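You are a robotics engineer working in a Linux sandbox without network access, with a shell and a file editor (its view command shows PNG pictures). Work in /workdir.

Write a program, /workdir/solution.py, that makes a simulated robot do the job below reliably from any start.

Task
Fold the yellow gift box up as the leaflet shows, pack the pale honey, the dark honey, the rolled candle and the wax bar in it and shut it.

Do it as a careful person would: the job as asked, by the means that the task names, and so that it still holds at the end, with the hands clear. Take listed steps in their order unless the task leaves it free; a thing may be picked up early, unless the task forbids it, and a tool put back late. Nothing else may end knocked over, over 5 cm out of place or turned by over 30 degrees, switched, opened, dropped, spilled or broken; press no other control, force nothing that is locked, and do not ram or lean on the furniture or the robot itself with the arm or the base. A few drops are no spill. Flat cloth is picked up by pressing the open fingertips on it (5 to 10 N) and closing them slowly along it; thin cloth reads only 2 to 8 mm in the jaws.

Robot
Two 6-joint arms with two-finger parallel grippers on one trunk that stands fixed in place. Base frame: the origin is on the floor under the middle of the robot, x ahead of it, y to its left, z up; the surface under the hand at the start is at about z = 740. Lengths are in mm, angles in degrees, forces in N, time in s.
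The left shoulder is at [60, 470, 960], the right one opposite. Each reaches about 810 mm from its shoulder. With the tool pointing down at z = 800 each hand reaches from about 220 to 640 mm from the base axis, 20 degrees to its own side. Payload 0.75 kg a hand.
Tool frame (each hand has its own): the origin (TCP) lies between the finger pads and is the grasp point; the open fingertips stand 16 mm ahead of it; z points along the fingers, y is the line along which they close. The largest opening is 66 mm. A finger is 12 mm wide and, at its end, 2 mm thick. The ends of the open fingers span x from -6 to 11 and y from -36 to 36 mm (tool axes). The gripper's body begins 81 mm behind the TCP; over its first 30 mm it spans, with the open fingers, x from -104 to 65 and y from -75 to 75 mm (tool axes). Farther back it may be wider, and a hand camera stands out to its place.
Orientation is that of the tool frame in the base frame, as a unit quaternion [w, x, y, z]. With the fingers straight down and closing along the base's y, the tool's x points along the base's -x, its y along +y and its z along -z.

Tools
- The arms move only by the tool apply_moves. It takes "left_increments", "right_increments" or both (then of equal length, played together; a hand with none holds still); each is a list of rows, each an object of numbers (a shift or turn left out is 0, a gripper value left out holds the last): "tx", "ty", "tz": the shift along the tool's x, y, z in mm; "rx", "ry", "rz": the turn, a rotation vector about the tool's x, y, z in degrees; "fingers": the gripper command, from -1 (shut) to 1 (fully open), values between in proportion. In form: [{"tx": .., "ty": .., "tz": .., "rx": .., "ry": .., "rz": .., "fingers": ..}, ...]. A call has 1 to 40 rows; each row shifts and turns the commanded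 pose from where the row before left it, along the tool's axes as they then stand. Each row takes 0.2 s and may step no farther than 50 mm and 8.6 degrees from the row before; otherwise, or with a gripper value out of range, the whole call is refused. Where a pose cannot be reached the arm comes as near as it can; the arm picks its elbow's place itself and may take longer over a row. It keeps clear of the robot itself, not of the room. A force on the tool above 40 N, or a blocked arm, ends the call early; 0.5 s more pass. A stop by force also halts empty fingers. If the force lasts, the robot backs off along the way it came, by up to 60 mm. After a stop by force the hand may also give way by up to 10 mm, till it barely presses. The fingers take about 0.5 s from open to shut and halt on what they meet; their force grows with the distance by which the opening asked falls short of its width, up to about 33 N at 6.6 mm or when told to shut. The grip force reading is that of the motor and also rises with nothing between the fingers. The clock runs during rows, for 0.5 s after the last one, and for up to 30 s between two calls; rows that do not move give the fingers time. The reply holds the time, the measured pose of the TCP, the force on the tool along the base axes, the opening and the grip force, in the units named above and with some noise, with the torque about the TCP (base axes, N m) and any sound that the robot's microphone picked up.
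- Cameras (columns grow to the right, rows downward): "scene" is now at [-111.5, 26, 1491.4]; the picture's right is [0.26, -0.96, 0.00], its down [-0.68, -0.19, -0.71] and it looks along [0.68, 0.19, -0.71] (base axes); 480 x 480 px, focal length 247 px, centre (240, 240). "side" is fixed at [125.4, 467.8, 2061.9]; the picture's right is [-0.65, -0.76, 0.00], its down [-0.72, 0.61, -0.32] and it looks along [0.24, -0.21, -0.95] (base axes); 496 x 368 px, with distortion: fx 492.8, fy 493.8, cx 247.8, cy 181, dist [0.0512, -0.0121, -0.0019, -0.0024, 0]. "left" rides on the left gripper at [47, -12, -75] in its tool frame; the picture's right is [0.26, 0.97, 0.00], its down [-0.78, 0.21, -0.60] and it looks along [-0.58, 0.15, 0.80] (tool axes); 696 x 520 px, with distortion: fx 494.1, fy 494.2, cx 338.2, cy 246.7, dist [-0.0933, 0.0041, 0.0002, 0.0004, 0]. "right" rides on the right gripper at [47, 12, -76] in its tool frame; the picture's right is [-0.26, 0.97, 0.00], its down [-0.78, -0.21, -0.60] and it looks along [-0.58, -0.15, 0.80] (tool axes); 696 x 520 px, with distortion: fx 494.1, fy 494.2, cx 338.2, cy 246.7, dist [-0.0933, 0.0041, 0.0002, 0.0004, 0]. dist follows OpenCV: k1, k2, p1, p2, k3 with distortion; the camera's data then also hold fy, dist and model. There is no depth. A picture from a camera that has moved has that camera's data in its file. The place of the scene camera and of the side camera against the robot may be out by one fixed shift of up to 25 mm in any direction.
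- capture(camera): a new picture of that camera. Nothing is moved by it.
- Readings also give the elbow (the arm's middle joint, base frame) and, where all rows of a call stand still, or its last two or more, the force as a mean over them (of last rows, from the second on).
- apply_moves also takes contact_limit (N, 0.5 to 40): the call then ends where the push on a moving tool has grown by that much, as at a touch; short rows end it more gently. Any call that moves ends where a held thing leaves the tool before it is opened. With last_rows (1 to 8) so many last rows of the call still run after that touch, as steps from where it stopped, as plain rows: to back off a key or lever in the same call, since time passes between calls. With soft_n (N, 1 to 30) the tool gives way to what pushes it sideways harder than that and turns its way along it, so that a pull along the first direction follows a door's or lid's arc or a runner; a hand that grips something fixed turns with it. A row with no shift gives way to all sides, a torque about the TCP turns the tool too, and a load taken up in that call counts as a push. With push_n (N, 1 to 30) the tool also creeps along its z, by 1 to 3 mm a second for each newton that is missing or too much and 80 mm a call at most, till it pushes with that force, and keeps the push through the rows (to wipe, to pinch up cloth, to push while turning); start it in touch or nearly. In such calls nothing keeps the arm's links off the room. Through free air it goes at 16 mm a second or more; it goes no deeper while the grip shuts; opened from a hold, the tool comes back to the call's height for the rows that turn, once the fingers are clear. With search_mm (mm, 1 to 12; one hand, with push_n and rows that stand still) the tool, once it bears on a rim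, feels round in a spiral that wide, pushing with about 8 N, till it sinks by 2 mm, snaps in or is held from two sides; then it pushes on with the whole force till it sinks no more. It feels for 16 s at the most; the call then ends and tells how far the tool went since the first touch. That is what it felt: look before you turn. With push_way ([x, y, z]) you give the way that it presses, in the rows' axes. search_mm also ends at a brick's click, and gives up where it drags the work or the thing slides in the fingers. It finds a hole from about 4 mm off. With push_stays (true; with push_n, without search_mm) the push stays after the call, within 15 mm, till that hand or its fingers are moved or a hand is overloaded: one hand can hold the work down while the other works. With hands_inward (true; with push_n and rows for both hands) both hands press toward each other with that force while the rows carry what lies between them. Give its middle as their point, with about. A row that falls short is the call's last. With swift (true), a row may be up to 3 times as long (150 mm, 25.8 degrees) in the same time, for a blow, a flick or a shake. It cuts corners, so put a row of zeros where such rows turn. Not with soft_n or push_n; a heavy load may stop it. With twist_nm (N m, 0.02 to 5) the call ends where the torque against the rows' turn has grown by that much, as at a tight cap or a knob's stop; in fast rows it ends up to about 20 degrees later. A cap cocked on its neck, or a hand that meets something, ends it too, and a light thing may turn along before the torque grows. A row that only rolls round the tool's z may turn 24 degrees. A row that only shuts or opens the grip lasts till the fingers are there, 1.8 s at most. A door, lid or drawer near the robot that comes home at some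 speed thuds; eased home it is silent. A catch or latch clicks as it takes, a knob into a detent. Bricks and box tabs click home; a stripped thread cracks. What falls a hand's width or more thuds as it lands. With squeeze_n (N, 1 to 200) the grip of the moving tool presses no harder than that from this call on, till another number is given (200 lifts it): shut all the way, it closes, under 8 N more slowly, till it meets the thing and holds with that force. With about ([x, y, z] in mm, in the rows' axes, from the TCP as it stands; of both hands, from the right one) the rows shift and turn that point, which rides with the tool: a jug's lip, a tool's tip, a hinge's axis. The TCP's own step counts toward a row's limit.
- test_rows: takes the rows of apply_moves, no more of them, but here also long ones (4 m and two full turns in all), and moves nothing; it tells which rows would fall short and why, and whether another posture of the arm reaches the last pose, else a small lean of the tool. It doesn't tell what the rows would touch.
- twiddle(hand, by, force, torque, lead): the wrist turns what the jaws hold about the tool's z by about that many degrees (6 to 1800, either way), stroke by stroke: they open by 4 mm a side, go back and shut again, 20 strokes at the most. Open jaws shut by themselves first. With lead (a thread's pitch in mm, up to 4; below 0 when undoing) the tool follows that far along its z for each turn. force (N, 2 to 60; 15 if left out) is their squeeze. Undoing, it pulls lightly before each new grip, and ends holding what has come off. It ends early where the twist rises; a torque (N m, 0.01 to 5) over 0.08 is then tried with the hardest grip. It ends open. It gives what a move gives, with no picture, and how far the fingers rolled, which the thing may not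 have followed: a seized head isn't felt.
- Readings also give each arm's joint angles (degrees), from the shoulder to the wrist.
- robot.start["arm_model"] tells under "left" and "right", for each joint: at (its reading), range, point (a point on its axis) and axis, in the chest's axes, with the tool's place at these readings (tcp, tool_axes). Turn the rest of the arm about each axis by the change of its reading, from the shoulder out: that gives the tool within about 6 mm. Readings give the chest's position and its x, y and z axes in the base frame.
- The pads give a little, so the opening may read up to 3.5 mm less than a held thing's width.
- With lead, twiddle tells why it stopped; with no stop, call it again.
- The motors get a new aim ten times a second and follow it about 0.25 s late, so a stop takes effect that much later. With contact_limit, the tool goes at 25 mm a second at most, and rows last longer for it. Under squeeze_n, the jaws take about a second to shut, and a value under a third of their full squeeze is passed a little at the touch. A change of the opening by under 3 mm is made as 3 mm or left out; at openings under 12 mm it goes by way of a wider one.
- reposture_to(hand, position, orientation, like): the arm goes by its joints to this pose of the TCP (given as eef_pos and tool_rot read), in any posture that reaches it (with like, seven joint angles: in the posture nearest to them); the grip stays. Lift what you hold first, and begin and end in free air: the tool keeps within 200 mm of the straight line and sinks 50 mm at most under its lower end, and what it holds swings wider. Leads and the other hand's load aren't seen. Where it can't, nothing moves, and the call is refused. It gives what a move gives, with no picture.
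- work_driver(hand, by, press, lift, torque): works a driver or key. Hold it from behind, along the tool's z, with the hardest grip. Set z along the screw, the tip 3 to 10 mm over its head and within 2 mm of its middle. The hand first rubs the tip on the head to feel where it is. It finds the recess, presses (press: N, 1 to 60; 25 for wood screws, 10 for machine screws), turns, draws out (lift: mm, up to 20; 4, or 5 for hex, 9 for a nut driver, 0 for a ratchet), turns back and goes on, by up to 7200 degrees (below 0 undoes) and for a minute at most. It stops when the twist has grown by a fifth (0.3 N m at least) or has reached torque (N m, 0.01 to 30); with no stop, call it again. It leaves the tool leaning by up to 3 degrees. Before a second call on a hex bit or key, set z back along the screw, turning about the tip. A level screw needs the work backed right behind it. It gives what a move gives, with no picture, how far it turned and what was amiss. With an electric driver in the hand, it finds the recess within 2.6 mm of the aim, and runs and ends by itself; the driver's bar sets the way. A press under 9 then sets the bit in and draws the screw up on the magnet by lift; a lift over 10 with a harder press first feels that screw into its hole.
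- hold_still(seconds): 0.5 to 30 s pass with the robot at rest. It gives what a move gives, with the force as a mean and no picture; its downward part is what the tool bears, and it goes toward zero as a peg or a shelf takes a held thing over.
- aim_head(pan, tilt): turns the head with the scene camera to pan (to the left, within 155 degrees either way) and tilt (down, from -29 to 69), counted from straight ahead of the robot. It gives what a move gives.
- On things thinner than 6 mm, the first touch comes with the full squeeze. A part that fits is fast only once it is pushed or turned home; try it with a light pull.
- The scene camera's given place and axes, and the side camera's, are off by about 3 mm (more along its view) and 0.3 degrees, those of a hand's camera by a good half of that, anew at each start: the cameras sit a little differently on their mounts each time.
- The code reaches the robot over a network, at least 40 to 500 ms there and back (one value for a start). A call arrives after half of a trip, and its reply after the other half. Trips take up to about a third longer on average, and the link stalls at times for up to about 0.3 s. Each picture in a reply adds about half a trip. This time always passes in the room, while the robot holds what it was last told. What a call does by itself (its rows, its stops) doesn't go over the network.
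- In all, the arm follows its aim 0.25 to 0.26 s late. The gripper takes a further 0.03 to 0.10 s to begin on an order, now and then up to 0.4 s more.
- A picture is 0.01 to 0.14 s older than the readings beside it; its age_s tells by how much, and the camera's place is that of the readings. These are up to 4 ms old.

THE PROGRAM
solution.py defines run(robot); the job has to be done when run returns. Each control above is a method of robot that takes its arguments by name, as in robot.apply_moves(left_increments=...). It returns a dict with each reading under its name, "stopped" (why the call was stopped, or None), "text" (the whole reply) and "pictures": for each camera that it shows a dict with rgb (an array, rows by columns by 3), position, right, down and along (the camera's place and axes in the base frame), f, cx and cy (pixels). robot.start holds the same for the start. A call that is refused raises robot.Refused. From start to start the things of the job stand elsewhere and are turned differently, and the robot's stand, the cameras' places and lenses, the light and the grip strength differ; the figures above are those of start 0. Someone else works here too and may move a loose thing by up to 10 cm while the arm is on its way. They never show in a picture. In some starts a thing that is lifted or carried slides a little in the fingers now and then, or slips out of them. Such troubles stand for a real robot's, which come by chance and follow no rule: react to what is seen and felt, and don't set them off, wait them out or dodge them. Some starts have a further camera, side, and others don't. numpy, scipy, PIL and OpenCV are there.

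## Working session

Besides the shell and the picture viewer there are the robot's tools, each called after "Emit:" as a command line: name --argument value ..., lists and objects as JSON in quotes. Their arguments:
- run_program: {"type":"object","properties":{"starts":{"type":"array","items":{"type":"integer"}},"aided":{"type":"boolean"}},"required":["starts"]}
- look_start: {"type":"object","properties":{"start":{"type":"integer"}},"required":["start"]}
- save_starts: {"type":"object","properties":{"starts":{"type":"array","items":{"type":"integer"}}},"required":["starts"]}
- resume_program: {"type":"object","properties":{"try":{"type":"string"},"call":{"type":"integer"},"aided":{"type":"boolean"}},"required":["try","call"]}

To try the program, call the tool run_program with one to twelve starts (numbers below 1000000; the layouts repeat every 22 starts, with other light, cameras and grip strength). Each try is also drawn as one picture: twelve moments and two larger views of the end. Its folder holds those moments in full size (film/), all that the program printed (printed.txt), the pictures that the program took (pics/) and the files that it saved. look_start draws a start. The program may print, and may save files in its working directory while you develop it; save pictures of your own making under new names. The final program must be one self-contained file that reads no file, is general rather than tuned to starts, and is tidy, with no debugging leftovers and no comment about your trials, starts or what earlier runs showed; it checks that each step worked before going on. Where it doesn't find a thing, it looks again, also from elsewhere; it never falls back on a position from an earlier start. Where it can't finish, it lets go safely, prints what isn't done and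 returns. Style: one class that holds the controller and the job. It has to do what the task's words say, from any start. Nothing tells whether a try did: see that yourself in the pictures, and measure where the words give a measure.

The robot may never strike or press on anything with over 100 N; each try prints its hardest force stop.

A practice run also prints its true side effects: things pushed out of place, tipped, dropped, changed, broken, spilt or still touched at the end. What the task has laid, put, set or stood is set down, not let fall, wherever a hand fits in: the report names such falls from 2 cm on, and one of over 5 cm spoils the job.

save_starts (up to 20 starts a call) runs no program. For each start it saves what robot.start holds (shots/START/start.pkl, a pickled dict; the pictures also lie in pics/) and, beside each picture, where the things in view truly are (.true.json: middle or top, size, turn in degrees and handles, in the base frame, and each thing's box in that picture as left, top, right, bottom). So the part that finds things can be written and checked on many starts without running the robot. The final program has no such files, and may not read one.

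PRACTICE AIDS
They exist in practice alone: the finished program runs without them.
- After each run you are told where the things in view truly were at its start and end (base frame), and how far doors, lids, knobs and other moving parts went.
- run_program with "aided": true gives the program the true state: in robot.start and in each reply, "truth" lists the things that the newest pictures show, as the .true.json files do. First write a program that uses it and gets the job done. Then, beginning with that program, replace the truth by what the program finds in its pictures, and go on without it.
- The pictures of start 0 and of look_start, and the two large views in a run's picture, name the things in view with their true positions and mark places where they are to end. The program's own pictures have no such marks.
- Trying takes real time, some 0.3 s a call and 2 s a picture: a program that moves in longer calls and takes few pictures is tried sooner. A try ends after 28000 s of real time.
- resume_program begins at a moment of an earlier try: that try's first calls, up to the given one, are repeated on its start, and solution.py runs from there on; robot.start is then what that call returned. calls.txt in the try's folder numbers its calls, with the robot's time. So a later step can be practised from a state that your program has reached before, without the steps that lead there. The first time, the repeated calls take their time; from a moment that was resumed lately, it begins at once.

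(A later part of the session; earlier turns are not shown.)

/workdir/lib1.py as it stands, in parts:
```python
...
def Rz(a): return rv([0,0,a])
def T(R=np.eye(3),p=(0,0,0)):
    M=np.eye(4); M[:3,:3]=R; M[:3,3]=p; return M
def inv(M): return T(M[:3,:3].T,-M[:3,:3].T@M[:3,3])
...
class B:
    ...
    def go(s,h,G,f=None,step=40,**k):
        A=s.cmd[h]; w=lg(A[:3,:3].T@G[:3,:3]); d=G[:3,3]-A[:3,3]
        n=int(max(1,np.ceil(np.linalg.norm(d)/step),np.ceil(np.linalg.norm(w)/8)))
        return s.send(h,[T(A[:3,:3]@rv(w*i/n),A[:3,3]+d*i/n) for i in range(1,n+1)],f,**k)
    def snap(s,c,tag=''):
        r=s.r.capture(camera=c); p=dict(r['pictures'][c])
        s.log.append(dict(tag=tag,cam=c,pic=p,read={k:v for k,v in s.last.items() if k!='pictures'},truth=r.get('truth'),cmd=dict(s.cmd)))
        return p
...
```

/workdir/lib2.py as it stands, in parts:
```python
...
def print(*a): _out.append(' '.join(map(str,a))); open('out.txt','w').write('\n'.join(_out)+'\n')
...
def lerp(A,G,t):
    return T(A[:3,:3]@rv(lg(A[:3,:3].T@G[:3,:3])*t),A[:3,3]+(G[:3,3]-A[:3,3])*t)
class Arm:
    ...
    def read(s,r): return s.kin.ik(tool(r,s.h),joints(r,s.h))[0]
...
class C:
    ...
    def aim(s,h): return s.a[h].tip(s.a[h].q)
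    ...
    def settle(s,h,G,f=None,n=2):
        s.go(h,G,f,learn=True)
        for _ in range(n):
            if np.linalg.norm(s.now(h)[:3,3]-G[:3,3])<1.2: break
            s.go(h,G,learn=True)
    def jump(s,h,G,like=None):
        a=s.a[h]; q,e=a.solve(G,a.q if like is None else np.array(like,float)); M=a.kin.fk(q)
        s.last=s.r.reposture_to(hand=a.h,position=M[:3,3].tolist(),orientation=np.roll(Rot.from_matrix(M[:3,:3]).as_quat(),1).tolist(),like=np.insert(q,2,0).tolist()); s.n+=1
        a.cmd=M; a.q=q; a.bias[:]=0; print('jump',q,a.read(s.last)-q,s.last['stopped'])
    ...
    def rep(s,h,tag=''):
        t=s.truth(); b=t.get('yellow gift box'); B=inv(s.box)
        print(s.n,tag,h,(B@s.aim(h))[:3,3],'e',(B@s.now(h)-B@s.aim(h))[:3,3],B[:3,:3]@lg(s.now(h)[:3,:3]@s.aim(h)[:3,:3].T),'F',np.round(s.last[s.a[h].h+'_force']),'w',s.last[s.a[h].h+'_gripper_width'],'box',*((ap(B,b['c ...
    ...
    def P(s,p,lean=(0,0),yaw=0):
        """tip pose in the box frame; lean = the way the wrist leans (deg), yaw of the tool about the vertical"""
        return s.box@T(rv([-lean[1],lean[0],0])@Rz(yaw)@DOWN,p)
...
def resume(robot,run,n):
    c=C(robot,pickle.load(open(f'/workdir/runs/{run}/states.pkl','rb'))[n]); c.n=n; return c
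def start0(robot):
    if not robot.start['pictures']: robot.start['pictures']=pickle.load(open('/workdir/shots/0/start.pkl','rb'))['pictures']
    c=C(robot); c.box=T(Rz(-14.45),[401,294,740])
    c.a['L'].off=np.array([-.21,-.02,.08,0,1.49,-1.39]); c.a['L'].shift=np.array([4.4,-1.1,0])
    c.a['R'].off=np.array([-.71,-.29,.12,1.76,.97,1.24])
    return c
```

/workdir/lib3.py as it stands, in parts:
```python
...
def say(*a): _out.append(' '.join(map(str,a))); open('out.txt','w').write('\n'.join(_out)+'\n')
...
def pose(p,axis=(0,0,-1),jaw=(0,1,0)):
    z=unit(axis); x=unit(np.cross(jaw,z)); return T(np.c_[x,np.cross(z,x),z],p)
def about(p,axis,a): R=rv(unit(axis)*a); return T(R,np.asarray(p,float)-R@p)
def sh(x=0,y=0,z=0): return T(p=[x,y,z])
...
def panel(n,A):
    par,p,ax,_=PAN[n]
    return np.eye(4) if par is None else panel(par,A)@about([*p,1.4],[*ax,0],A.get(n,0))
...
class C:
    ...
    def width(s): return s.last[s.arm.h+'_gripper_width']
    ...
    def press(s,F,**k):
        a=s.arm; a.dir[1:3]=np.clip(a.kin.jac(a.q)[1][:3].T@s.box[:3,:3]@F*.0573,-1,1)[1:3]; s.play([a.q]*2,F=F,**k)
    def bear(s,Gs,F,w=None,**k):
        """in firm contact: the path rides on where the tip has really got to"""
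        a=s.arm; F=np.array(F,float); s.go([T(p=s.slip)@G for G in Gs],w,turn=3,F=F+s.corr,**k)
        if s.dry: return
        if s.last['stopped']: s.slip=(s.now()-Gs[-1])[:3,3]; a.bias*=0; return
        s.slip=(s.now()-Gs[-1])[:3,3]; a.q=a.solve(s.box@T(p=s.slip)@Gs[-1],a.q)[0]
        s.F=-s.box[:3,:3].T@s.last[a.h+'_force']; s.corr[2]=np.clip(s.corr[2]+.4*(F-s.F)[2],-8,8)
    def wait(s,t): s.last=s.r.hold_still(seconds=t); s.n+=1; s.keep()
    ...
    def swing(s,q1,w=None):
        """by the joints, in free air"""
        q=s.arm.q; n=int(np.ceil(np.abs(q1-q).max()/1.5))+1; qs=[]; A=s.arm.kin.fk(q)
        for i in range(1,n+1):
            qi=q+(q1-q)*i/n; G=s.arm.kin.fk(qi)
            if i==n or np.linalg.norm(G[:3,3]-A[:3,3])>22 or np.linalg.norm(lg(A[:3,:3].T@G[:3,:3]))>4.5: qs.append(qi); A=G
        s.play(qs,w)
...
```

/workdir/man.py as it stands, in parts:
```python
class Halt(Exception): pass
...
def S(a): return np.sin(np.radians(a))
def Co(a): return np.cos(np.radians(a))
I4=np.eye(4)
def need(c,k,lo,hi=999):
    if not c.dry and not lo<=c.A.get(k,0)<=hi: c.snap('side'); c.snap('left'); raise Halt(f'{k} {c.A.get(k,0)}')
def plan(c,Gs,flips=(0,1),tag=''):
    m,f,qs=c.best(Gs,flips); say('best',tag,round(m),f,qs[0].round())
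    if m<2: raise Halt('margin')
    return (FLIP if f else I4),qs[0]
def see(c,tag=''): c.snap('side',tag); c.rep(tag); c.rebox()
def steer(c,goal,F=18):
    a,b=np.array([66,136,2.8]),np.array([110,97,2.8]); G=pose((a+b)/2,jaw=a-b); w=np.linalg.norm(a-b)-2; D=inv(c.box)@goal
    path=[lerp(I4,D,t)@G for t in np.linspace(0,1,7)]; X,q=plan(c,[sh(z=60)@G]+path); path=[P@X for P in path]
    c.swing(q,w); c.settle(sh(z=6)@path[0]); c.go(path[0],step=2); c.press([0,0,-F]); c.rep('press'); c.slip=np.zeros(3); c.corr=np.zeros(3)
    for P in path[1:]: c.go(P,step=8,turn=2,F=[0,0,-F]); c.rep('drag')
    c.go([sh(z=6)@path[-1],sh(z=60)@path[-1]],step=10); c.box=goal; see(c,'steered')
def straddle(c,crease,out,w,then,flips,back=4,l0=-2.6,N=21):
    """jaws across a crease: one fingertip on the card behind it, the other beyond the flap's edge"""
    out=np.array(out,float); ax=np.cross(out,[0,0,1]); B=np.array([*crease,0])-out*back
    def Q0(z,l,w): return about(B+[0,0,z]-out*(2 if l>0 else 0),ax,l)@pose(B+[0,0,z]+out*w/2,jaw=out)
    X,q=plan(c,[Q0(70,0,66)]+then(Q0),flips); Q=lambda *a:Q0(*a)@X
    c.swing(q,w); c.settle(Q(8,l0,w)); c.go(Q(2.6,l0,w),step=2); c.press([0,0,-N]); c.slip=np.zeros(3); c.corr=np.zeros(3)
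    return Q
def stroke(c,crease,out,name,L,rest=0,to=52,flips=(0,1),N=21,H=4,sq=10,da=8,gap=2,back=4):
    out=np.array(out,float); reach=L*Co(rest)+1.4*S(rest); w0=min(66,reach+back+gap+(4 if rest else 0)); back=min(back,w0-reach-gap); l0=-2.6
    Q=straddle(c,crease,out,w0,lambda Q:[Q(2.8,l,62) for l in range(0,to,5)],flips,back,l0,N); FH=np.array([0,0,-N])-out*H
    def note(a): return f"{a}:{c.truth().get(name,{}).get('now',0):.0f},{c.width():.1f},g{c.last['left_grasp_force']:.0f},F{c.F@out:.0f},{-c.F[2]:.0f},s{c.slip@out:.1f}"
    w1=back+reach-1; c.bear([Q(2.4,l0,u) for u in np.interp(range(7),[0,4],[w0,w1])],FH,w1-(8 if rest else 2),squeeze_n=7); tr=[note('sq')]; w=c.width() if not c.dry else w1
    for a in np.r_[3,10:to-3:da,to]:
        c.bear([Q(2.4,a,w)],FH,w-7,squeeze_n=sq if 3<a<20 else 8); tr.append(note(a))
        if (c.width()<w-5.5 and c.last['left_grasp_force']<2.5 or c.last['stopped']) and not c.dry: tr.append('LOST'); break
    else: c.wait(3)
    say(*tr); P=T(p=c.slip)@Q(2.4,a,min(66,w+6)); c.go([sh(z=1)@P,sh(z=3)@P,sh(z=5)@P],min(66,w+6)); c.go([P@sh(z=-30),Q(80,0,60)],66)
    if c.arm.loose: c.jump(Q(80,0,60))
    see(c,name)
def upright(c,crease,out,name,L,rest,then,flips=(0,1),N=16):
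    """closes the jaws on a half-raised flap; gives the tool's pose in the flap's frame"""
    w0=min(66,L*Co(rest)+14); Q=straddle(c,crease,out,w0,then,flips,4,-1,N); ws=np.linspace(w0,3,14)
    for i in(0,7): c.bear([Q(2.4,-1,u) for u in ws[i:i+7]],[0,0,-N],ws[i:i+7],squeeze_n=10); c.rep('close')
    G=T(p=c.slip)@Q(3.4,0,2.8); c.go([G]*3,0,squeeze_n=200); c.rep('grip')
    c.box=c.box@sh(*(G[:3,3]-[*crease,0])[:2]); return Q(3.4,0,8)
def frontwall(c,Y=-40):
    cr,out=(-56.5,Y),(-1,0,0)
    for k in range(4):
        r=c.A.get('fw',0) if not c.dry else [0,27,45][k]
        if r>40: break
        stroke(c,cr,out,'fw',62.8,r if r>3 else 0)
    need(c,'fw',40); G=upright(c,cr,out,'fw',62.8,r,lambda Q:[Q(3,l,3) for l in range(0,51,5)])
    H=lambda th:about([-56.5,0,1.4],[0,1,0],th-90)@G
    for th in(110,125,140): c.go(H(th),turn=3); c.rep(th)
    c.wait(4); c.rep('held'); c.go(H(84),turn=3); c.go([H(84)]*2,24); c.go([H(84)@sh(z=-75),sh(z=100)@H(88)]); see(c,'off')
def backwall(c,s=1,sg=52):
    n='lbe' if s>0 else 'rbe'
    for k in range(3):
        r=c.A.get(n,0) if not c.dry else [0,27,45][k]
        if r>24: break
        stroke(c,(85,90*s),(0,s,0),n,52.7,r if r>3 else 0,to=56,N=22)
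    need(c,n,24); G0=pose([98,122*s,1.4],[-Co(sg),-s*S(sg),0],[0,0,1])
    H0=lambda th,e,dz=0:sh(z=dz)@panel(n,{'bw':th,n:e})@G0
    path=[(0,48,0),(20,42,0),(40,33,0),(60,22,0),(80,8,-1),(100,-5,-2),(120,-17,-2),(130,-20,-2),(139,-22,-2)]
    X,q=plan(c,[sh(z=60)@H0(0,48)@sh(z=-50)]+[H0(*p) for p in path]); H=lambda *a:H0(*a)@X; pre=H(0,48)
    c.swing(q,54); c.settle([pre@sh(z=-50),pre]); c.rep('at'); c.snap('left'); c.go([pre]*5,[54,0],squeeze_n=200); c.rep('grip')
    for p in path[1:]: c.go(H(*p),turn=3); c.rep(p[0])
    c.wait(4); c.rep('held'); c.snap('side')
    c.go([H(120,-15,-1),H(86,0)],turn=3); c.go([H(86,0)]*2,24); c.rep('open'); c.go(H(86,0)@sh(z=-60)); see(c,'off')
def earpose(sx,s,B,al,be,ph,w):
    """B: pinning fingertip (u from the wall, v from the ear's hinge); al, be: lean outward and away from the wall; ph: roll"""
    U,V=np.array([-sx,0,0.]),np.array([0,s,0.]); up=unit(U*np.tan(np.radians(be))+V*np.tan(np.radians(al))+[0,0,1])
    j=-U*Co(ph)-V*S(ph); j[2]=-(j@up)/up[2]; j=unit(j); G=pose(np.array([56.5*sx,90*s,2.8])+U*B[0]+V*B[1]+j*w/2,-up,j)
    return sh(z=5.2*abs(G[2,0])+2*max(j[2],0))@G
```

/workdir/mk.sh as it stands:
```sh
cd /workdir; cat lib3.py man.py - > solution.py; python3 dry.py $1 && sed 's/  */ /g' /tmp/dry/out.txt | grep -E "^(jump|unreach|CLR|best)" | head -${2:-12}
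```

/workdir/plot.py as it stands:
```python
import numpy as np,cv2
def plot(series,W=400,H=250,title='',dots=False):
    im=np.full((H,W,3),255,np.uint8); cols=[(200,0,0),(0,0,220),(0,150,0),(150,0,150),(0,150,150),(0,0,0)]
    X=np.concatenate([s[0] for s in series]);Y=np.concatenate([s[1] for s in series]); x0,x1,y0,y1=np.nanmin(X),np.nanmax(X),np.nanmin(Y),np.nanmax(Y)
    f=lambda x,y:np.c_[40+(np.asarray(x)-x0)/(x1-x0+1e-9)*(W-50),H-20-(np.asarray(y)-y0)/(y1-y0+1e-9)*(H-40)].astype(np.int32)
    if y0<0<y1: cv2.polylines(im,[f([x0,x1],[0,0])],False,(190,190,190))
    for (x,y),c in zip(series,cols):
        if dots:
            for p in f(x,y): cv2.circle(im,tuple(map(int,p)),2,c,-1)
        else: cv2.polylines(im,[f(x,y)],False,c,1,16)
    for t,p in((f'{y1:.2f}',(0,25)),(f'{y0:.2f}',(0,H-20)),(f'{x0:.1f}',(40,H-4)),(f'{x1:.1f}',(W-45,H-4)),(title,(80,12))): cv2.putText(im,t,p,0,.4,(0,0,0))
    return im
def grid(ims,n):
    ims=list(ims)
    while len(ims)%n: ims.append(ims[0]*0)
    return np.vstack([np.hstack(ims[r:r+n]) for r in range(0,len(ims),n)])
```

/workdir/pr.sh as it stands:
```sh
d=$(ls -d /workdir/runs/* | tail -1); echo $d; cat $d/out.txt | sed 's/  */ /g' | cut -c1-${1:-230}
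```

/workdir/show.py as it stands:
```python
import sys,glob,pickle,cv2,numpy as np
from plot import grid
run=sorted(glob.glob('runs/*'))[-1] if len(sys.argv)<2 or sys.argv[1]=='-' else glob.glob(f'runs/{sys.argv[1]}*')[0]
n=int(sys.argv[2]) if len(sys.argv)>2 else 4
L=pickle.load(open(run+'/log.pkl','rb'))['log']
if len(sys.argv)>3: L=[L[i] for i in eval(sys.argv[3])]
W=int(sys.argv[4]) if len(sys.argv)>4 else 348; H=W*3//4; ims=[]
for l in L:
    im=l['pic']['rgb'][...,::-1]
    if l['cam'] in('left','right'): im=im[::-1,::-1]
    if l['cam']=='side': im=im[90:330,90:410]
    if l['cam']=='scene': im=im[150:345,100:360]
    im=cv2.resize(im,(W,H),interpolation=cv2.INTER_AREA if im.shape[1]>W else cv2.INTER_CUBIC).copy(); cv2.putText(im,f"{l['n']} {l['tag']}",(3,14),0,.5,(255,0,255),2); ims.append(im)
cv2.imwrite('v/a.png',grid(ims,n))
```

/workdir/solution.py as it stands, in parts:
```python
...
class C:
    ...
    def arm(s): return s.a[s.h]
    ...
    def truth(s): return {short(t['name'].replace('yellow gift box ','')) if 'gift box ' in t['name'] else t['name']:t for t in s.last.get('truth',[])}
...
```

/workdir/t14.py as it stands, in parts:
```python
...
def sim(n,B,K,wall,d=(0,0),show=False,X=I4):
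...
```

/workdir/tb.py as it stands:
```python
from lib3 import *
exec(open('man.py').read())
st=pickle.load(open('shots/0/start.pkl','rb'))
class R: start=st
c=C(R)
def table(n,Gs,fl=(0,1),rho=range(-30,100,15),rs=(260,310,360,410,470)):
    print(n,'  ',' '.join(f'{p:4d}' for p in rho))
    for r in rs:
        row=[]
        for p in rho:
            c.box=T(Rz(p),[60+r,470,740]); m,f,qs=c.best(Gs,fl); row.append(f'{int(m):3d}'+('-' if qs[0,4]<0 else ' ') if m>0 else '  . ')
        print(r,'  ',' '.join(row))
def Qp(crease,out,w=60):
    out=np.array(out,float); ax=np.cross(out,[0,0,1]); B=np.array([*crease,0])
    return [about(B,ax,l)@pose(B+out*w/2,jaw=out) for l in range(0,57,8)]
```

```bash
cd /workdir && cat > t15.py <<'E'
from t14 import *
for B in((46,36),(42,40),(47,32)):
  for k in((3,10,62,66),(3,18,62,66),(3,3,70,66),(3,10,70,66),(3,18,55,66),(8,18,55,66)):
    K=[(33,1,0,66),(30,5,12,26),(14,8,50,28),k]
    r=[sim('lbe',B,K,w,d) for w in(75,88) for d in((0,0),(2.5,0),(-2.5,0))]
    print(B,k,'e',[int(x[-1,0]) for x in r],'r',[int(x[-1,1]) for x in r[::3]],'h',int(r[0][-1,2]),'rmin',int(min(x[:,3].min() for x in r)),int(max(x[:,3].max() for x in r)),'B',int(min(x[:,4].min() for x in r)),'e0',int(max(x[0,0] for x in r)))
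E
python3 t15.py
```

```text
(46, 36) (3, 10, 62, 66) e [156, 161, 151, 188, 195, 182] r [24, 22] h 57 rmin 2 38 B 1 e0 -3
(46, 36) (3, 18, 62, 66) e [147, 152, 143, 167, 173, 160] r [24, 21] h 14 rmin 4 38 B 1 e0 -3
(46, 36) (3, 3, 70, 66) e [161, 165, 157, 183, 188, 179] r [32, 30] h 54 rmin 1 38 B 1 e0 -3
(46, 36) (3, 10, 70, 66) e [148, 152, 145, 168, 174, 164] r [35, 30] h 54 rmin 5 38 B 1 e0 -3
(46, 36) (3, 18, 55, 66) e [154, 161, 147, 186, 196, 175] r [17, 13] h 17 rmin 0 38 B 1 e0 -3
(46, 36) (8, 18, 55, 66) e [148, 155, 141, 181, 195, 167] r [17, 9] h 21 rmin 3 38 B 1 e0 -3
(42, 40) (3, 10, 62, 66) e [161, 168, 155, 202, 220, 195] r [19, 19] h 59 rmin 0 44 B 1 e0 -8
(42, 40) (3, 18, 62, 66) e [150, 157, 145, 177, 185, 169] r [19, 17] h 15 rmin 0 44 B 1 e0 -8
(42, 40) (3, 3, 70, 66) e [166, 171, 161, 194, 202, 189] r [27, 27] h 57 rmin 0 44 B 1 e0 -8
(42, 40) (3, 10, 70, 66) e [151, 155, 147, 176, 182, 171] r [30, 25] h 55 rmin 2 44 B 1 e0 -8
(42, 40) (3, 18, 55, 66) e [162, 174, 152, 210, 233, 197] r [12, 10] h 18 rmin 0 44 B 1 e0 -8
(42, 40) (8, 18, 55, 66) e [153, 164, 144, 218, 286, 197] r [12, 6] h 22 rmin 0 44 B 1 e0 -8
(47, 32) (3, 10, 62, 66) e [157, 162, 153, 185, 190, 179] r [28, 26] h 57 rmin 2 34 B 0 e0 -1
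(47, 32) (3, 18, 62, 66) e [150, 154, 146, 166, 171, 161] r [28, 25] h 14 rmin 7 34 B 0 e0 -1
(47, 32) (3, 3, 70, 66) e [161, 164, 157, 180, 184, 176] r [36, 34] h 52 rmin 4 34 B 0 e0 -1
(47, 32) (3, 10, 70, 66) e [150, 153, 147, 167, 172, 163] r [39, 34] h 52 rmin 7 34 B 0 e0 -1
(47, 32) (3, 18, 55, 66) e [156, 162, 151, 181, 189, 173] r [21, 17] h 17 rmin 3 34 B 0 e0 -1
(47, 32) (8, 18, 55, 66) e [151, 157, 146, 176, 187, 166] r [21, 14] h 21 rmin 1 34 B 0 e0 -1
```

```bash
cd /workdir && cat >> man.py <<'E'
def dense(K,n=4): K=np.array(K,float); return np.array([np.interp(np.arange(0,len(K)-1+1e-6,1/n),range(len(K)),K[:,i]) for i in range(K.shape[1])]).T
def carry(c,goal,over=0,Y=-35):
    a=c.A.get('fw',80); H=lambda th:panel('fw',dict(fw=th))@pose([-56.5-20,Y,1.4],[1,0,0],[0,0,1]); D=inv(c.box)@goal
    path=[lerp(I4,D,t)@H(a) for t in np.linspace(0,1,5)]; X,q=plan(c,[H(a)@sh(z=-80)]+path+([D@H(over)] if over else []))
    c.swing(q,30); c.settle(H(a)@X); c.go([H(a)@X]*3,0,squeeze_n=200); c.go([sh(z=1)@P@X for P in path],step=12,turn=3); c.box=goal; c.rep('carried')
    if over: c.go(sh(z=-1)@H(over)@X,turn=3); c.rep('over'); c.wait(4); a=84
    c.go(H(a)@X,turn=3); c.go([H(a)@X]*2,30); c.go(H(a)@X@sh(z=-80)); see(c,'carry')
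def ear(c,n,B=(46,39),K=[(33,1,0,66),(30,8,12,26),(14,16,48,28),(3,20,60,66)],N=13):
    sx=1 if n[1]=='b' else -1; s=1 if n[0]=='l' else -1; ks=dense(K,8); Gs=[earpose(sx,s,B,*k) for k in ks]; F=[0,0,-N]
    X,q=plan(c,[Gs[0]@sh(z=-110)]+Gs[::2],tag=n); Gs=[G@X for G in Gs]
    c.go(sh(z=max(1,110-c.aim()[2,3]))@c.aim()); c.swing(q,66); c.settle([Gs[0]@sh(z=-40),sh(z=6)@Gs[0]]); c.go(Gs[0],step=2); c.press(F); c.slip=np.zeros(3); c.corr=np.zeros(3); c.rep('press')
    for i in range(1,len(ks),4): c.bear(Gs[i:i+4],F,ks[i-1:i+4,3],squeeze_n=20); c.rep(f'{i} {c.slip}')
    c.wait(3); c.snap('side',n); ws=np.linspace(66,25,7)
    c.bear([earpose(sx,s,B,*K[-1][:3],w)@X for w in ws[1:]],[0,0,-N*.7],ws); c.rep('rel'); P=c.aim(); c.go([sh(z=5)@P,sh(z=100)@P]); see(c,n)
E
./mk.sh <<'E'
def job(robot):
    c=resume(robot,44,125)
    if c.dry: c.jump(c.aim())
    c.go(sh(z=90,x=-40)@c.aim()); carry(c,T(Rz(-8),[390,370,740]),141)
    for n in('lfe','lbe'): ear(c,n)
E
```

```text
dry ok 49
best 10 0 [ 35. 1. 134. -21. 35. -21.]
best lfe 35 0 [-33. 22. 109. 25. 72. 38.]
best lbe 10 1 [-26. 31. 93. 28. 75. 45.]
```

Emit:
resume_program --try "044_start0" --call 126 --aided true

```text
start 0: the program ran to its end; ended at 348 s after 48 calls; force stops 0; side effects: none; picture: runs/045_start0/film.png
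truly, at the start (base frame, mm): yellow gift box middle [401.0, 294.0, 741.0], turned -104.0 degrees; pale honey middle [479.0, -148.0, 767.0], turned 146.0 degrees; yellow gift box inside top [405.0, 293.0, 743.0], turned -104.0 degrees; dark honey middle [413.0, -103.0, 767.0], turned 146.0 degrees; rolled candle middle [536.0, -65.0, 765.0], turned 146.0 degrees; wax bar middle [469.0, -20.0, 758.0], turned -124.0 degrees; yellow gift box right outer wall middle [370.0, 173.0, 741.0], turned to -0.0 degrees (shut 90.0, open 0.0); yellow gift box right front ear middle [288.0, 204.0, 741.0], turned to -0.0 degrees (shut 90.0, open 0.0); honey gift fittings board middle [474.0, -84.0, 744.0], turned 146.0 degrees; yellow gift box right wall top middle [361.0, 139.0, 741.0], turned to 0.0 degrees (shut 90.0, open 0.0); yellow gift box front wall middle [316.0, 316.0, 741.0], turned to 0.0 degrees (shut 90.0, open 0.0); yellow gift box right back ear middle [456.0, 161.0, 741.0], turned to 0.0 degrees (shut 90.0, open 0.0); yellow gift box right inner wall middle [353.0, 106.0, 741.0], turned to 0.0 degrees (shut 90.0, open 0.0); yellow gift box back wall middle [486.0, 272.0, 741.0], turned to -0.0 degrees (shut 90.0, open 0.0); yellow gift box left front ear middle [345.0, 427.0, 741.0], turned to -0.0 degrees (shut 90.0, open 0.0); yellow gift box left outer wall middle [432.0, 415.0, 741.0], turned to -0.0 degrees (shut 90.0, open 0.0)
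truly, at the end (base frame, mm): yellow gift box middle [385.0, 369.0, 756.0], turned -98.0 degrees; pale honey middle [479.0, -148.0, 767.0], turned 146.0 degrees; yellow gift box inside top [389.0, 368.0, 756.0], turned -98.0 degrees; dark honey middle [413.0, -103.0, 767.0], turned 146.0 degrees; rolled candle middle [536.0, -65.0, 765.0], turned 146.0 degrees; wax bar middle [469.0, -20.0, 758.0], turned -124.0 degrees; yellow gift box left front ear middle [367.0, 467.0, 800.0], turned to 78.5 degrees (shut 90.0, open 0.0); yellow gift box left outer wall middle [401.0, 493.0, 756.0], turned to -0.0 degrees (shut 90.0, open 0.0); yellow gift box left wall top middle [406.0, 527.0, 756.0], turned to 0.3 degrees (shut 90.0, open 0.0); yellow gift box left inner wall middle [410.0, 561.0, 756.0], turned to -0.0 degrees (shut 90.0, open 0.0); yellow gift box left back ear middle [484.0, 471.0, 745.0], turned to -0.8 degrees (shut 90.0, open 0.0); yellow gift box front wall middle [330.0, 376.0, 801.0], turned to 75.2 degrees (shut 90.0, open 0.0); yellow gift box back wall middle [470.0, 357.0, 745.0], turned to 20.7 degrees (shut 90.0, open 0.0); yellow gift box left lid wing middle [570.0, 450.0, 745.0], turned to 0.6 degrees (shut 90.0, open 0.0); yellow gift box lid middle [556.0, 346.0, 745.0], turned to -10.2 degrees (shut 90.0, open 0.0); yellow gift box right front ear middle [315.0, 262.0, 800.0], turned to -1.2 degrees (shut 90.0, open 0.0)
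truly, parts that move: yellow gift box right outer wall turns from 90 (shut) to 0 (open) degrees: -0 at the start, -0 to 2.6 on the way, 0 at the end; yellow gift box right front ear turns from 90 (shut) to 0 (open) degrees: -0 at the start, -4.8 to 0.1 on the way, -1.2 at the end; yellow gift box right wall top turns from 90 (shut) to 0 (open) degrees: 0 at the start, 0 to 0.2 on the way, -0 at the end; yellow gift box front wall turns from 90 (shut) to 0 (open) degrees: 0 at the start, 0 to 138.2 on the way, 75.2 at the end; yellow gift box right back ear turns from 90 (shut) to 0 (open) degrees: 0 at the start, -1.2 to 0.7 on the way, -0.3 at the end; yellow gift box right inner wall turns from 90 (shut) to 0 (open) degrees: 0 at the start, 0 to 0.2 on the way, 0.1 at the end; yellow gift box back wall turns from 90 (shut) to 0 (open) degrees: -0 at the start, -2.1 to 137.6 on the way, 20.7 at the end; yellow gift box left front ear turns from 90 (shut) to 0 (open) degrees: -0 at the start, -4.8 to 137.3 on the way, 78.5 at the end
```

```bash
cd /workdir && ./pr.sh 200; python3 show.py - 5; head -3 runs/045*/calls.txt; tail -1 runs/045*/calls.txt
```

```text
/workdir/runs/045_start0
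best 10 0 [ 35. 1. 134. -21. 35. -21.]
132 carried [-62. -35. 22.] e [-0.1 -0.8 -0. ] F [ 6. -1. 0.] w 1.8 g 34 box [-1. -2. 2.] 0 0 bw=74
133 over [-41. -35. 13.] e [ 1.2 -0.7 2.9] F [-9. 2. 9.] w 2.0 g 33 box [ 2. -2. 3.] 0 1 fw=138 rfe=-2 bw=34 lfe=-2
138 carry [-67. -35. 101.] e [ 1.5 -1.1 -2. ] F [ 1. -0. -6.] w 29.9 g 0 box [ 0. -1. 2.] 0 0 fw=81 bw=45 lid=-11
best lfe 35 0 [-32. 22. 109. 25. 72. 39.]
145 press [-43. 129. 6.] e [ 1.8 1.1 -0.6] F [ 3. 3. 16.] w 65.9 g 0 box [-0. 0. 1.] 0 0 
146 1 [-2. 0.9 -0.5] [-35. 127. 8.] e [-0. -0. -0.] F [-8. 0. 14.] w 45.4 g 0 box [-2. -0. 1.] 1 0 lfe=13 fw=85
147 5 [-4.8 0.3 -0.3] [-28. 127. 9.] e [-0. 0. -0.] F [-9. -3. 15.] w 25.6 g 0 box [-2. -0. 1.] 1 0 lfe=41
148 9 [-2.1 0. -0.8] [-24. 123. 9.] e [-0. 0. 0.] F [ 1. -0. 6.] w 25.4 g 0 box [-2. -0. 1.] 1 0 lfe=57
149 13 [-1.5 0.3 -0.8] [-21. 120. 8.] e [-0. -0. 0.] F [-5. -1. 6.] w 27.5 g 0 box [-2. -0. 1.] 1 0 lfe=80 fw=90
150 17 [ 0.3 1.2 -1. ] [-23. 112. 10.] e [-0. 0. -0.] F [7. 2. 9.] w 47.0 g 0 box [-1. 1. 1.] 1 0 lfe=111 fw=83
151 21 [-1.2 0.3 -0.7] [-28. 101. 11.] e [0. 0. 0.] F [3. 2. 4.] w 65.7 g 0 box [-2. 1. 1.] 1 0 lfe=137 fw=76
154 rel [-22. 113. 6.] e [-0. 0. 0.] F [-11. -7. 19.] w 23.9 g 0 box [-3. -3. 1.] 3 0 lfe=89 bw=47
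156 lfe [-22. 113. 106.] e [ 2. 0.4 -0.7] F [ 0. -0. -5.] w 25.6 g 0 box [-3. -3. 2.] 3 0 lfe=79
best lbe 9 1 [-27. 29. 97. 29. 73. 45.]
162 press [ 43. 129. 6.] e [ 2.3 -0.7 -0. ] F [ 8. 2. 18.] w 65.9 g 1 box [-2. -1. 2.] -1 0 lbe=0 bw=5 lid=-8
163 1 [ 2.4 -0.5 -0.1] [ 36. 126. 9.] e [ 0. 0. -0.] F [12. 2. 6.] w 45.2 g 0 box [-2. -1. 1.] -1 0 bw=18 lid=-10
164 5 [ 3.8 -1.2 -0.5] [ 27. 125. 8.] e [ 0. -0. -0.] F [ 8. 1. 10.] w 24.5 g 0 box [-1. -1. 2.] -2 0 
165 9 [ 1.7 -1.7 -1. ] [ 23. 121. 8.] e [-0. 0. -0.] F [ 2. 4. 14.] w 25.0 g 0 box [-1. -1. 2.] -2 0 
166 13 [ 1.2 -1.7 -0.6] [ 20. 118. 8.] e [0. 0. 0.] F [ 3. 3. 14.] w 27.4 g 0 box [-1. -1. 2.] -2 0 
167 17 [-0.5 -0.9 -0.7] [ 23. 110. 11.] e [-0. -0. 0.] F [ 3. 4. 12.] w 46.3 g 0 box [-2. -0. 2.] -2 0 
168 21 [-1.4 -0.3 -0.4] [ 25. 101. 12.] e [-0. 0. -0.] F [-1. 5. 13.] w 65.9 g 0 box [-3. 1. 2.] -2 0 
171 rel [ 14. 116. 7.] e [-0. -0. 0.] F [ 2. -2. 4.] w 24.1 g 0 box [-4. 2. 2.] -2 0 bw=20
173 lbe [ 14. 116. 107.] e [-1. -2.3 0.4] F [ 1. -2. -6.] w 24.5 g 0 box [-2. 3. 16.] -2 14 
1 0.2 s capture
2 1.5 s reposture_to
3 8.4 s apply_moves
174 347.2 s capture
```

View /workdir/v/a.png

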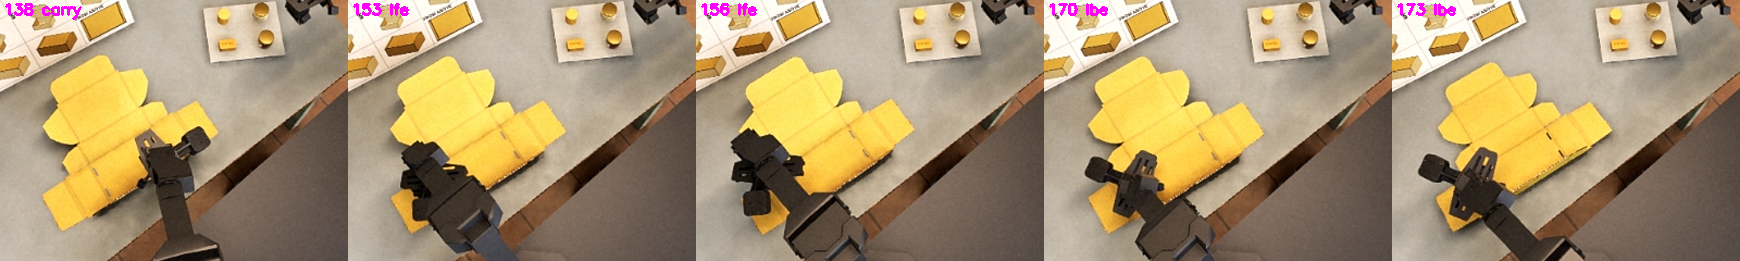

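```bash
cd /workdir && python3 - <<'E'
s=open('man.py').read()
s=s.replace("""say(*tr); P=T(p=c.slip)@Q(2.4,a,min(66,w+6)); c.go([sh(z=1)@P,sh(z=3)@P,sh(z=5)@P],min(66,w+6)); c.go([P@sh(z=-30),Q(80,0,60)],66)""",
"""ws=np.interp(range(5),[0,2],[c.width(),min(66,w+8)]); c.corr*=0; c.bear([Q(2.4,a,u) for u in ws],[0,0,-12],ws[-1]); say(*tr,note('o'))
    P=c.aim(); c.go([sh(z=4)@P,P@sh(z=-30),Q(80,0,60)])""")
s=s.replace("""    G=T(p=c.slip)@Q(3.4,0,2.8); c.go([G]*3,0,squeeze_n=200); c.rep('grip')
    c.box=c.box@sh(*(G[:3,3]-[*crease,0])[:2]); return Q(3.4,0,8)""","""    return Q(2.4,0,3)""")
s=s.replace("""    H=lambda th:about([-56.5,0,1.4],[0,1,0],th-90)@G
    for th in(110,125,140): c.go(H(th),turn=3); c.rep(th)
    c.wait(4); c.rep('held'); c.go(H(84),turn=3); c.go([H(84)]*2,24); c.go([H(84)@sh(z=-75),sh(z=100)@H(88)]); see(c,'off')""",
"""    H=lambda th:about(G[:3,3]+[3.4,0,0],[0,1,0],th-90)@G
    for th in(100,115,130,141): c.bear([H(th)],[0,0,-9],0,squeeze_n=10); c.rep(th)
    c.wait(4); c.rep('held'); c.bear([H(84)],[0,0,-6]); P=sh(z=2)@c.aim(); c.go([P]*3,24); c.go([P@sh(z=-75),sh(z=100)@P]); see(c,'off')""")
s=s.replace("rest=0,to=52","rest=0,to=56").replace("if r>40: break","if r>37: break").replace("need(c,'fw',40)","need(c,'fw',37)")
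s=s.replace("def backwall(c,s=1,sg=52):","def backwall(c,mid,s=1,sg=52):")
s=s.replace("(139,-22,-2)]","(140,-24,-2),(148,-27,-2)]; D=inv(c.box)@mid; Ds=[lerp(I4,D,min(1,i/3)) for i in range(len(path))]")
s=s.replace("[H0(*p) for p in path])","[d@H0(*p) for d,p in zip(Ds,path)])").replace("for p in path[1:]: c.go(H(*p),turn=3); c.rep(p[0])\n    c.wait(4);","c.go([d@H(*p) for d,p in zip(Ds,path)],turn=3); c.box=mid\n    c.wait(4);")
s=s.replace("c.rep('at'); c.snap('left');","").replace("c.rep('held'); c.snap('side')\n","c.rep('held')\n")
s=s.replace("B=(46,39),K=[(33,1,0,66),(30,8,12,26),(14,16,48,28),(3,20,60,66)]","B=(46,36),K=[(33,1,0,66),(30,8,12,26),(14,16,48,28),(2,18,60,66)]")
s=s.replace("""ks[i-1:i+4,3],squeeze_n=20); c.rep(f'{i} {c.slip}')
    c.wait(3); c.snap('side',n);""","""ks[i-1:i+4,3],squeeze_n=20)
    c.wait(3); c.rep('top');""").replace("c.rep('rel'); ","").replace("c.go(P,step=8,turn=2,F=[0,0,-F]); c.rep('drag')","c.go(P,step=8,turn=2,F=[0,0,-F])")
open('man.py','w').write(s)
E
./mk.sh <<'E'
def job(robot):
    c=start0(robot); c.jump(c.aim())
    steer(c,T(Rz(30),[375,400,740]))
    frontwall(c); need(c,'fw',70)
    backwall(c,T(Rz(25),[370,390,740]))
    c.go(sh(z=90,x=-40)@c.aim()); carry(c,T(Rz(-10),[390,370,740]))
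    for n in('lfe','lbe','rfe','rbe'): ear(c,n)
E
```

```text
dry ok 179
best 32 1 [ 11. 31. 92. 0. 55. -134.]
best 26 1 [ 31. 7. 131. 0. 40. -28.]
best 26 1 [ 30. 8. 130. 0. 40. -29.]
best 24 0 [ 30. 7. 132. 0. 40. 151.]
best 25 0 [-13. 13. 122. 0. 43. 18.]
best 19 0 [-34. 41. 82. 29. 102. 156.]
best 17 0 [ 36. -0. 134. -13. 40. -18.]
best lfe 35 0 [-31. 23. 107. 24. 73. 38.]
best lbe 13 1 [-25. 32. 91. 28. 76. 45.]
best rfe 31 1 [ 60. 32. 92. -20. 82. -32.]
best rbe 19 0 [ 53. 41. 74. -24. 86. -40.]
```

Emit:
resume_program --try "026_start0" --call 1 --aided true

```text
start 0: the program ran to its end; ended at 117 s after 67 calls; force stops 0; side effects: none; picture: runs/046_start0/film.png
truly, at the start (base frame, mm): yellow gift box middle [401.0, 294.0, 741.0], turned -104.0 degrees; pale honey middle [479.0, -148.0, 767.0], turned 146.0 degrees; yellow gift box inside top [405.0, 293.0, 743.0], turned -104.0 degrees; dark honey middle [413.0, -103.0, 767.0], turned 146.0 degrees; rolled candle middle [536.0, -65.0, 765.0], turned 146.0 degrees; wax bar middle [469.0, -20.0, 758.0], turned -124.0 degrees; yellow gift box right outer wall middle [370.0, 173.0, 741.0], turned to -0.0 degrees (shut 90.0, open 0.0); yellow gift box right front ear middle [288.0, 204.0, 741.0], turned to -0.0 degrees (shut 90.0, open 0.0); honey gift fittings board middle [474.0, -84.0, 744.0], turned 146.0 degrees; yellow gift box right wall top middle [361.0, 139.0, 741.0], turned to 0.0 degrees (shut 90.0, open 0.0); yellow gift box front wall middle [316.0, 316.0, 741.0], turned to 0.0 degrees (shut 90.0, open 0.0); yellow gift box right back ear middle [456.0, 161.0, 741.0], turned to 0.0 degrees (shut 90.0, open 0.0); yellow gift box right inner wall middle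 [353.0, 106.0, 741.0], turned to 0.0 degrees (shut 90.0, open 0.0); yellow gift box back wall middle [486.0, 272.0, 741.0], turned to -0.0 degrees (shut 90.0, open 0.0); yellow gift box left front ear middle [345.0, 427.0, 741.0], turned to -0.0 degrees (shut 90.0, open 0.0); yellow gift box left outer wall middle [432.0, 415.0, 741.0], turned to -0.0 degrees (shut 90.0, open 0.0)
truly, at the end (base frame, mm): yellow gift box middle [411.0, 406.0, 742.0], turned -65.0 degrees; pale honey middle [479.0, -148.0, 767.0], turned 146.0 degrees; yellow gift box inside top [414.0, 408.0, 743.0], turned -65.0 degrees; dark honey middle [413.0, -103.0, 767.0], turned 146.0 degrees; rolled candle middle [536.0, -65.0, 765.0], turned 146.0 degrees; wax bar middle [469.0, -20.0, 758.0], turned -124.0 degrees; yellow gift box front wall middle [335.0, 371.0, 757.0], turned to 30.6 degrees (shut 90.0, open 0.0); yellow gift box right front ear middle [385.0, 267.0, 757.0], turned to -0.1 degrees (shut 90.0, open 0.0); yellow gift box right outer wall middle [464.0, 293.0, 742.0], turned to 0.0 degrees (shut 90.0, open 0.0); yellow gift box left front ear middle [287.0, 475.0, 757.0], turned to -0.1 degrees (shut 90.0, open 0.0); yellow gift box right wall top middle [479.0, 262.0, 742.0], turned to 0.0 degrees (shut 90.0, open 0.0); yellow gift box back wall middle [490.0, 444.0, 742.0], turned to -0.0 degrees (shut 90.0, open 0.0); yellow gift box left outer wall middle [357.0, 519.0, 742.0], turned to -0.0 degrees (shut 90.0, open 0.0); yellow gift box right inner wall middle [493.0, 231.0, 742.0], turned to 0.0 degrees (shut 90.0, open 0.0); yellow gift box right back ear middle [538.0, 339.0, 742.0], turned to 0.8 degrees (shut 90.0, open 0.0); yellow gift box left wall top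 middle [342.0, 551.0, 742.0], turned to 0.1 degrees (shut 90.0, open 0.0)
truly, parts that move: yellow gift box right outer wall turns from 90 (shut) to 0 (open) degrees: -0 at the start, -0 to 0.1 on the way, 0 at the end; yellow gift box right front ear turns from 90 (shut) to 0 (open) degrees: -0 at the start, -0.1 to -0 on the way, -0.1 at the end; yellow gift box right wall top turns from 90 (shut) to 0 (open) degrees: 0 at the start, 0 to 0.1 on the way, 0 at the end; yellow gift box front wall turns from 90 (shut) to 0 (open) degrees: 0 at the start, 0 to 58.2 on the way, 30.6 at the end; yellow gift box right back ear turns from 90 (shut) to 0 (open) degrees: 0 at the start, 0 to 0.9 on the way, 0.8 at the end; yellow gift box right inner wall turns from 90 (shut) to 0 (open) degrees: 0 at the start, 0 to 0 on the way, 0 at the end; yellow gift box back wall turns from 90 (shut) to 0 (open) degrees: -0 at the start, -0.1 to -0 on the way, -0 at the end; yellow gift box left front ear turns from 90 (shut) to 0 (open) degrees: -0 at the start, -0.1 to -0 on the way, -0.1 at the end
```

```bash
cd /workdir && ./pr.sh 300
```

```text
/workdir/runs/046_start0
best 32 1 [ 11. 31. 92. 0. 55. -134.]
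7 press [ 88. 116. 3.] e [-0.5 -0.1 -0.3] F [ 3. -0. 17.] w 56.9 g 0 box [ 0. -0. 2.] 0 0 
15 steered [ 88. 116. 63.] e [1.8 1. 1.1] F [-0. 1. -5.] w 57.1 g 0 box [ -6. -12. 2.] -7 0 
best 26 0 [ 32. 6. 133. 0. 39. 146.]
sq:0,62.3,g5,F-11,29,s2.3 3:5,61.0,g9,F-7,14,s1.7 10:12,61.0,g9,F-10,19,s1.5 18:20,60.8,g9,F-9,17,s1.4 26:28,60.5,g6,F-10,21,s1.5 34:36,60.3,g7,F-10,21,s1.2 42:44,60.3,g6,F-11,20,s1.2 50:52,60.5,g7,F-11,21,s0.9 56:58,60.1,g6,F-11,19,s1.0 o:30,64.4,g0,F6,8,s0.1
35 fw [-85. -40. 80.] e [1. 0. 0.8] F [ 5. -5. -3.] w 66.1 g 0 box [23. 4. 2.] 0 0 fw=29
best 24 0 [ 27. 8. 130. 0. 40. 142.]
sq:35,50.6,g3,F-6,20,s-1.8 3:50,43.6,g0,F-12,21,s-1.4 LOST o:31,58.7,g0,F5,9,s-3.3
44 fw [-82. -40. 80.] e [ 0.9 0.4 -1.2] F [ 5. -6. -4.] w 58.3 g 0 box [ 5. -1. 2.] 0 0 
best 23 0 [ 27. 9. 129. 0. 41. 142.]
sq:34,52.0,g2,F-5,15,s-1.8 3:48,45.2,g0,F-10,22,s-1.9 LOST o:31,60.5,g2,F8,9,s-4.2
54 fw [-83. -40. 80.] e [-0.7 0.9 0.3] F [ 5. -5. -4.] w 60.1 g 0 box [4. 0. 2.] 0 0 
best 23 0 [ 26. 9. 128. 0. 41. 142.]
sq:36,50.8,g1,F-8,22,s-1.6 3:50,43.6,g0,F-9,20,s-1.2 LOST o:31,59.0,g2,F7,9,s-3.7
65 fw [-82. -40. 80.] e [ 0.7 0.9 -0.6] F [ 5. -5. -4.] w 58.5 g 0 box [ 7. -0. 2.] 0 0 fw=31
HALT fw 31
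```

```bash
cd /workdir && python3 - <<'E'
s=open('man.py').read()
a=s.index('def stroke'); b=s.index('def backwall')
s=s[:a]+'''def stroke(c,crease,out,name,L,rest=0,to=57,flips=(0,1),N=21,H=4,sq=10,da=8,gap=2,back=4,grip=True):
    """raises a flap; gives the tool's pose once the flap stands upright between the jaws"""
    out=np.array(out,float); rest=rest if rest>3 else 0; reach=L*Co(rest)+1.4*S(rest); w0=min(66,reach+back+gap+(4 if rest else 0)); back=min(back,w0-reach-gap); l0=-2.6
    Q=straddle(c,crease,out,w0,lambda Q:[Q(2.8,l,62) for l in range(0,to,5)],flips,back,l0,N); F=np.array([0,0,-N]); FH=F-out*H
    def note(a): return f"{a}:{c.truth().get(name,{}).get('now',0):.0f},{c.width():.1f},g{c.last['left_grasp_force']:.0f},F{c.F@out:.0f},{-c.F[2]:.0f},s{c.slip@out:.1f}"
    if rest>24 and grip:
        ws=np.linspace(w0,40,8); c.bear([Q(2.4,l0,u) for u in np.r_[ws[1:],40,40]],F,np.r_[ws,40,40],squeeze_n=10); tr=[note('try')]
        if c.width()<44:
            ws=np.linspace(40,3,10); c.bear([Q(2.4,-1,u) for u in ws[1:]],F*.8,ws); say(*tr,note('shut')); return Q(2.4,0,3)
    else:
        w1=back+reach-1; c.bear([Q(2.4,l0,u) for u in np.interp(range(7),[0,4],[w0,w1])],FH,w1-(8 if rest else 2),squeeze_n=7); tr=[note('sq')]
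    w=c.width() if not c.dry else reach
    for a in np.r_[3,10:to-3:da,to]:
        c.bear([Q(2.4,a,w)],FH,w-7,squeeze_n=sq if 3<a<20 else 8); tr.append(note(a))
        if (c.width()<w-5.5 and c.last['left_grasp_force']<2.5 or c.last['stopped']) and not c.dry: tr.append('LOST'); break
    else: c.wait(3)
    ws=np.interp(range(5),[0,2],[c.width(),min(66,w+8)]); c.corr*=0; c.bear([Q(2.4,a,u) for u in ws],[0,0,-12],ws[-1]); say(*tr,note('o'))
    P=c.aim(); c.go([sh(z=3)@P,sh(z=10)@P,sh(z=30)@P,Q(90,0,60)])
    if c.arm.loose: c.jump(Q(90,0,60))
    see(c,name)
def frontwall(c,Y=-40):
    for k in range(4):
        G=stroke(c,(-56.5,Y),(-1,0,0),'fw',62.8,c.A.get('fw',0) if not c.dry else 28*k)
        if G is not None: break
    else: raise Halt('fw')
    H=lambda th:about(G[:3,3]+[3.4,0,0],[0,1,0],th-90)@G
    for th in(100,115,130,141): c.bear([H(th)],[0,0,-9],0,squeeze_n=10); c.rep(th)
    c.wait(4); c.rep('held'); c.bear([H(84)],[0,0,-6]); P=sh(z=2)@c.aim(); c.go([P]*3,24); c.go([P@sh(z=-75),sh(z=100)@P]); see(c,'off')
'''+s[b:]
s=s.replace("52.7,r if r>3 else 0,to=56,N=22)","52.7,r,to=54,N=22,grip=False)")
open('man.py','w').write(s)
E
sed -n '/^def job/,$p' solution.py > job.txt; ./mk.sh < job.txt | head -1
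```

```text
dry ok 160
```

Emit:
resume_program --try "046_start0" --call 1 --aided true

```text
start 0: the program ran to its end; ended at 306 s after 140 calls; force stops 1, the hardest at 51 N; side effects: gift right front ear is still touched; picture: runs/047_start0/film.png
truly, at the start (base frame, mm): yellow gift box middle [401.0, 294.0, 741.0], turned -104.0 degrees; pale honey middle [479.0, -148.0, 767.0], turned 146.0 degrees; yellow gift box inside top [405.0, 293.0, 743.0], turned -104.0 degrees; dark honey middle [413.0, -103.0, 767.0], turned 146.0 degrees; rolled candle middle [536.0, -65.0, 765.0], turned 146.0 degrees; wax bar middle [469.0, -20.0, 758.0], turned -124.0 degrees; yellow gift box right outer wall middle [370.0, 173.0, 741.0], turned to -0.0 degrees (shut 90.0, open 0.0); yellow gift box right front ear middle [288.0, 204.0, 741.0], turned to -0.0 degrees (shut 90.0, open 0.0); honey gift fittings board middle [474.0, -84.0, 744.0], turned 146.0 degrees; yellow gift box right wall top middle [361.0, 139.0, 741.0], turned to 0.0 degrees (shut 90.0, open 0.0); yellow gift box front wall middle [316.0, 316.0, 741.0], turned to 0.0 degrees (shut 90.0, open 0.0); yellow gift box right back ear middle [456.0, 161.0, 741.0], turned to 0.0 degrees (shut 90.0, open 0.0); yellow gift box right inner wall middle [353.0, 106.0, 741.0], turned to 0.0 degrees (shut 90.0, open 0.0); yellow gift box back wall middle [486.0, 272.0, 741.0], turned to -0.0 degrees (shut 90.0, open 0.0); yellow gift box left front ear middle [345.0, 427.0, 741.0], turned to -0.0 degrees (shut 90.0, open 0.0); yellow gift box left outer wall middle [432.0, 415.0, 741.0], turned to -0.0 degrees (shut 90.0, open 0.0)
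truly, at the end (base frame, mm): yellow gift box middle [306.0, 395.0, 747.0], turned -167.0 degrees; pale honey middle [479.0, -148.0, 767.0], turned 146.0 degrees; yellow gift box inside top [307.0, 391.0, 748.0], turned -167.0 degrees; dark honey middle [413.0, -103.0, 767.0], turned 146.0 degrees; rolled candle middle [536.0, -65.0, 765.0], turned 146.0 degrees; wax bar middle [469.0, -20.0, 758.0], turned -124.0 degrees; yellow gift box right lid wing middle [230.0, 255.0, 841.0], turned to -0.9 degrees (shut 90.0, open 0.0); yellow gift box right outer wall middle [184.0, 367.0, 747.0], turned to -0.1 degrees (shut 90.0, open 0.0); yellow gift box right wall top middle [150.0, 359.0, 747.0], turned to 0.0 degrees (shut 90.0, open 0.0); yellow gift box front wall middle [293.0, 455.0, 784.0], turned to 73.7 degrees (shut 90.0, open 0.0); yellow gift box right inner wall middle [117.0, 352.0, 747.0], turned to -0.0 degrees (shut 90.0, open 0.0); yellow gift box right back ear middle [213.0, 292.0, 763.0], turned to -18.1 degrees (shut 90.0, open 0.0); yellow gift box lid middle [333.0, 278.0, 841.0], turned to -0.1 degrees (shut 90.0, open 0.0); yellow gift box tuck flap middle [342.0, 235.0, 911.0], turned to -0.8 degrees (shut 90.0, open 0.0); yellow gift box back wall middle [323.0, 323.0, 768.0], turned to 63.8 degrees (shut 90.0, open 0.0); yellow gift box left front ear middle [389.0, 452.0, 788.0], turned to 81.6 degrees (shut 90.0, open 0.0)
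truly, parts that move: yellow gift box right outer wall turns from 90 (shut) to 0 (open) degrees: -0 at the start, -0.1 to 0.9 on the way, -0.1 at the end; yellow gift box right front ear turns from 90 (shut) to 0 (open) degrees: -0 at the start, -0.5 to 46.3 on the way, 43.6 at the end; yellow gift box right wall top turns from 90 (shut) to 0 (open) degrees: 0 at the start, -0.1 to 0.2 on the way, 0 at the end; yellow gift box front wall turns from 90 (shut) to 0 (open) degrees: 0 at the start, 0 to 125.9 on the way, 73.7 at the end; yellow gift box right back ear turns from 90 (shut) to 0 (open) degrees: 0 at the start, -21.6 to 0.7 on the way, -18.1 at the end; yellow gift box right inner wall turns from 90 (shut) to 0 (open) degrees: 0 at the start, -0.1 to 0.2 on the way, -0 at the end; yellow gift box back wall turns from 90 (shut) to 0 (open) degrees: -0 at the start, -0 to 144.6 on the way, 63.8 at the end; yellow gift box left front ear turns from 90 (shut) to 0 (open) degrees: -0 at the start, -0.2 to 143.8 on the way, 81.6 at the end
```

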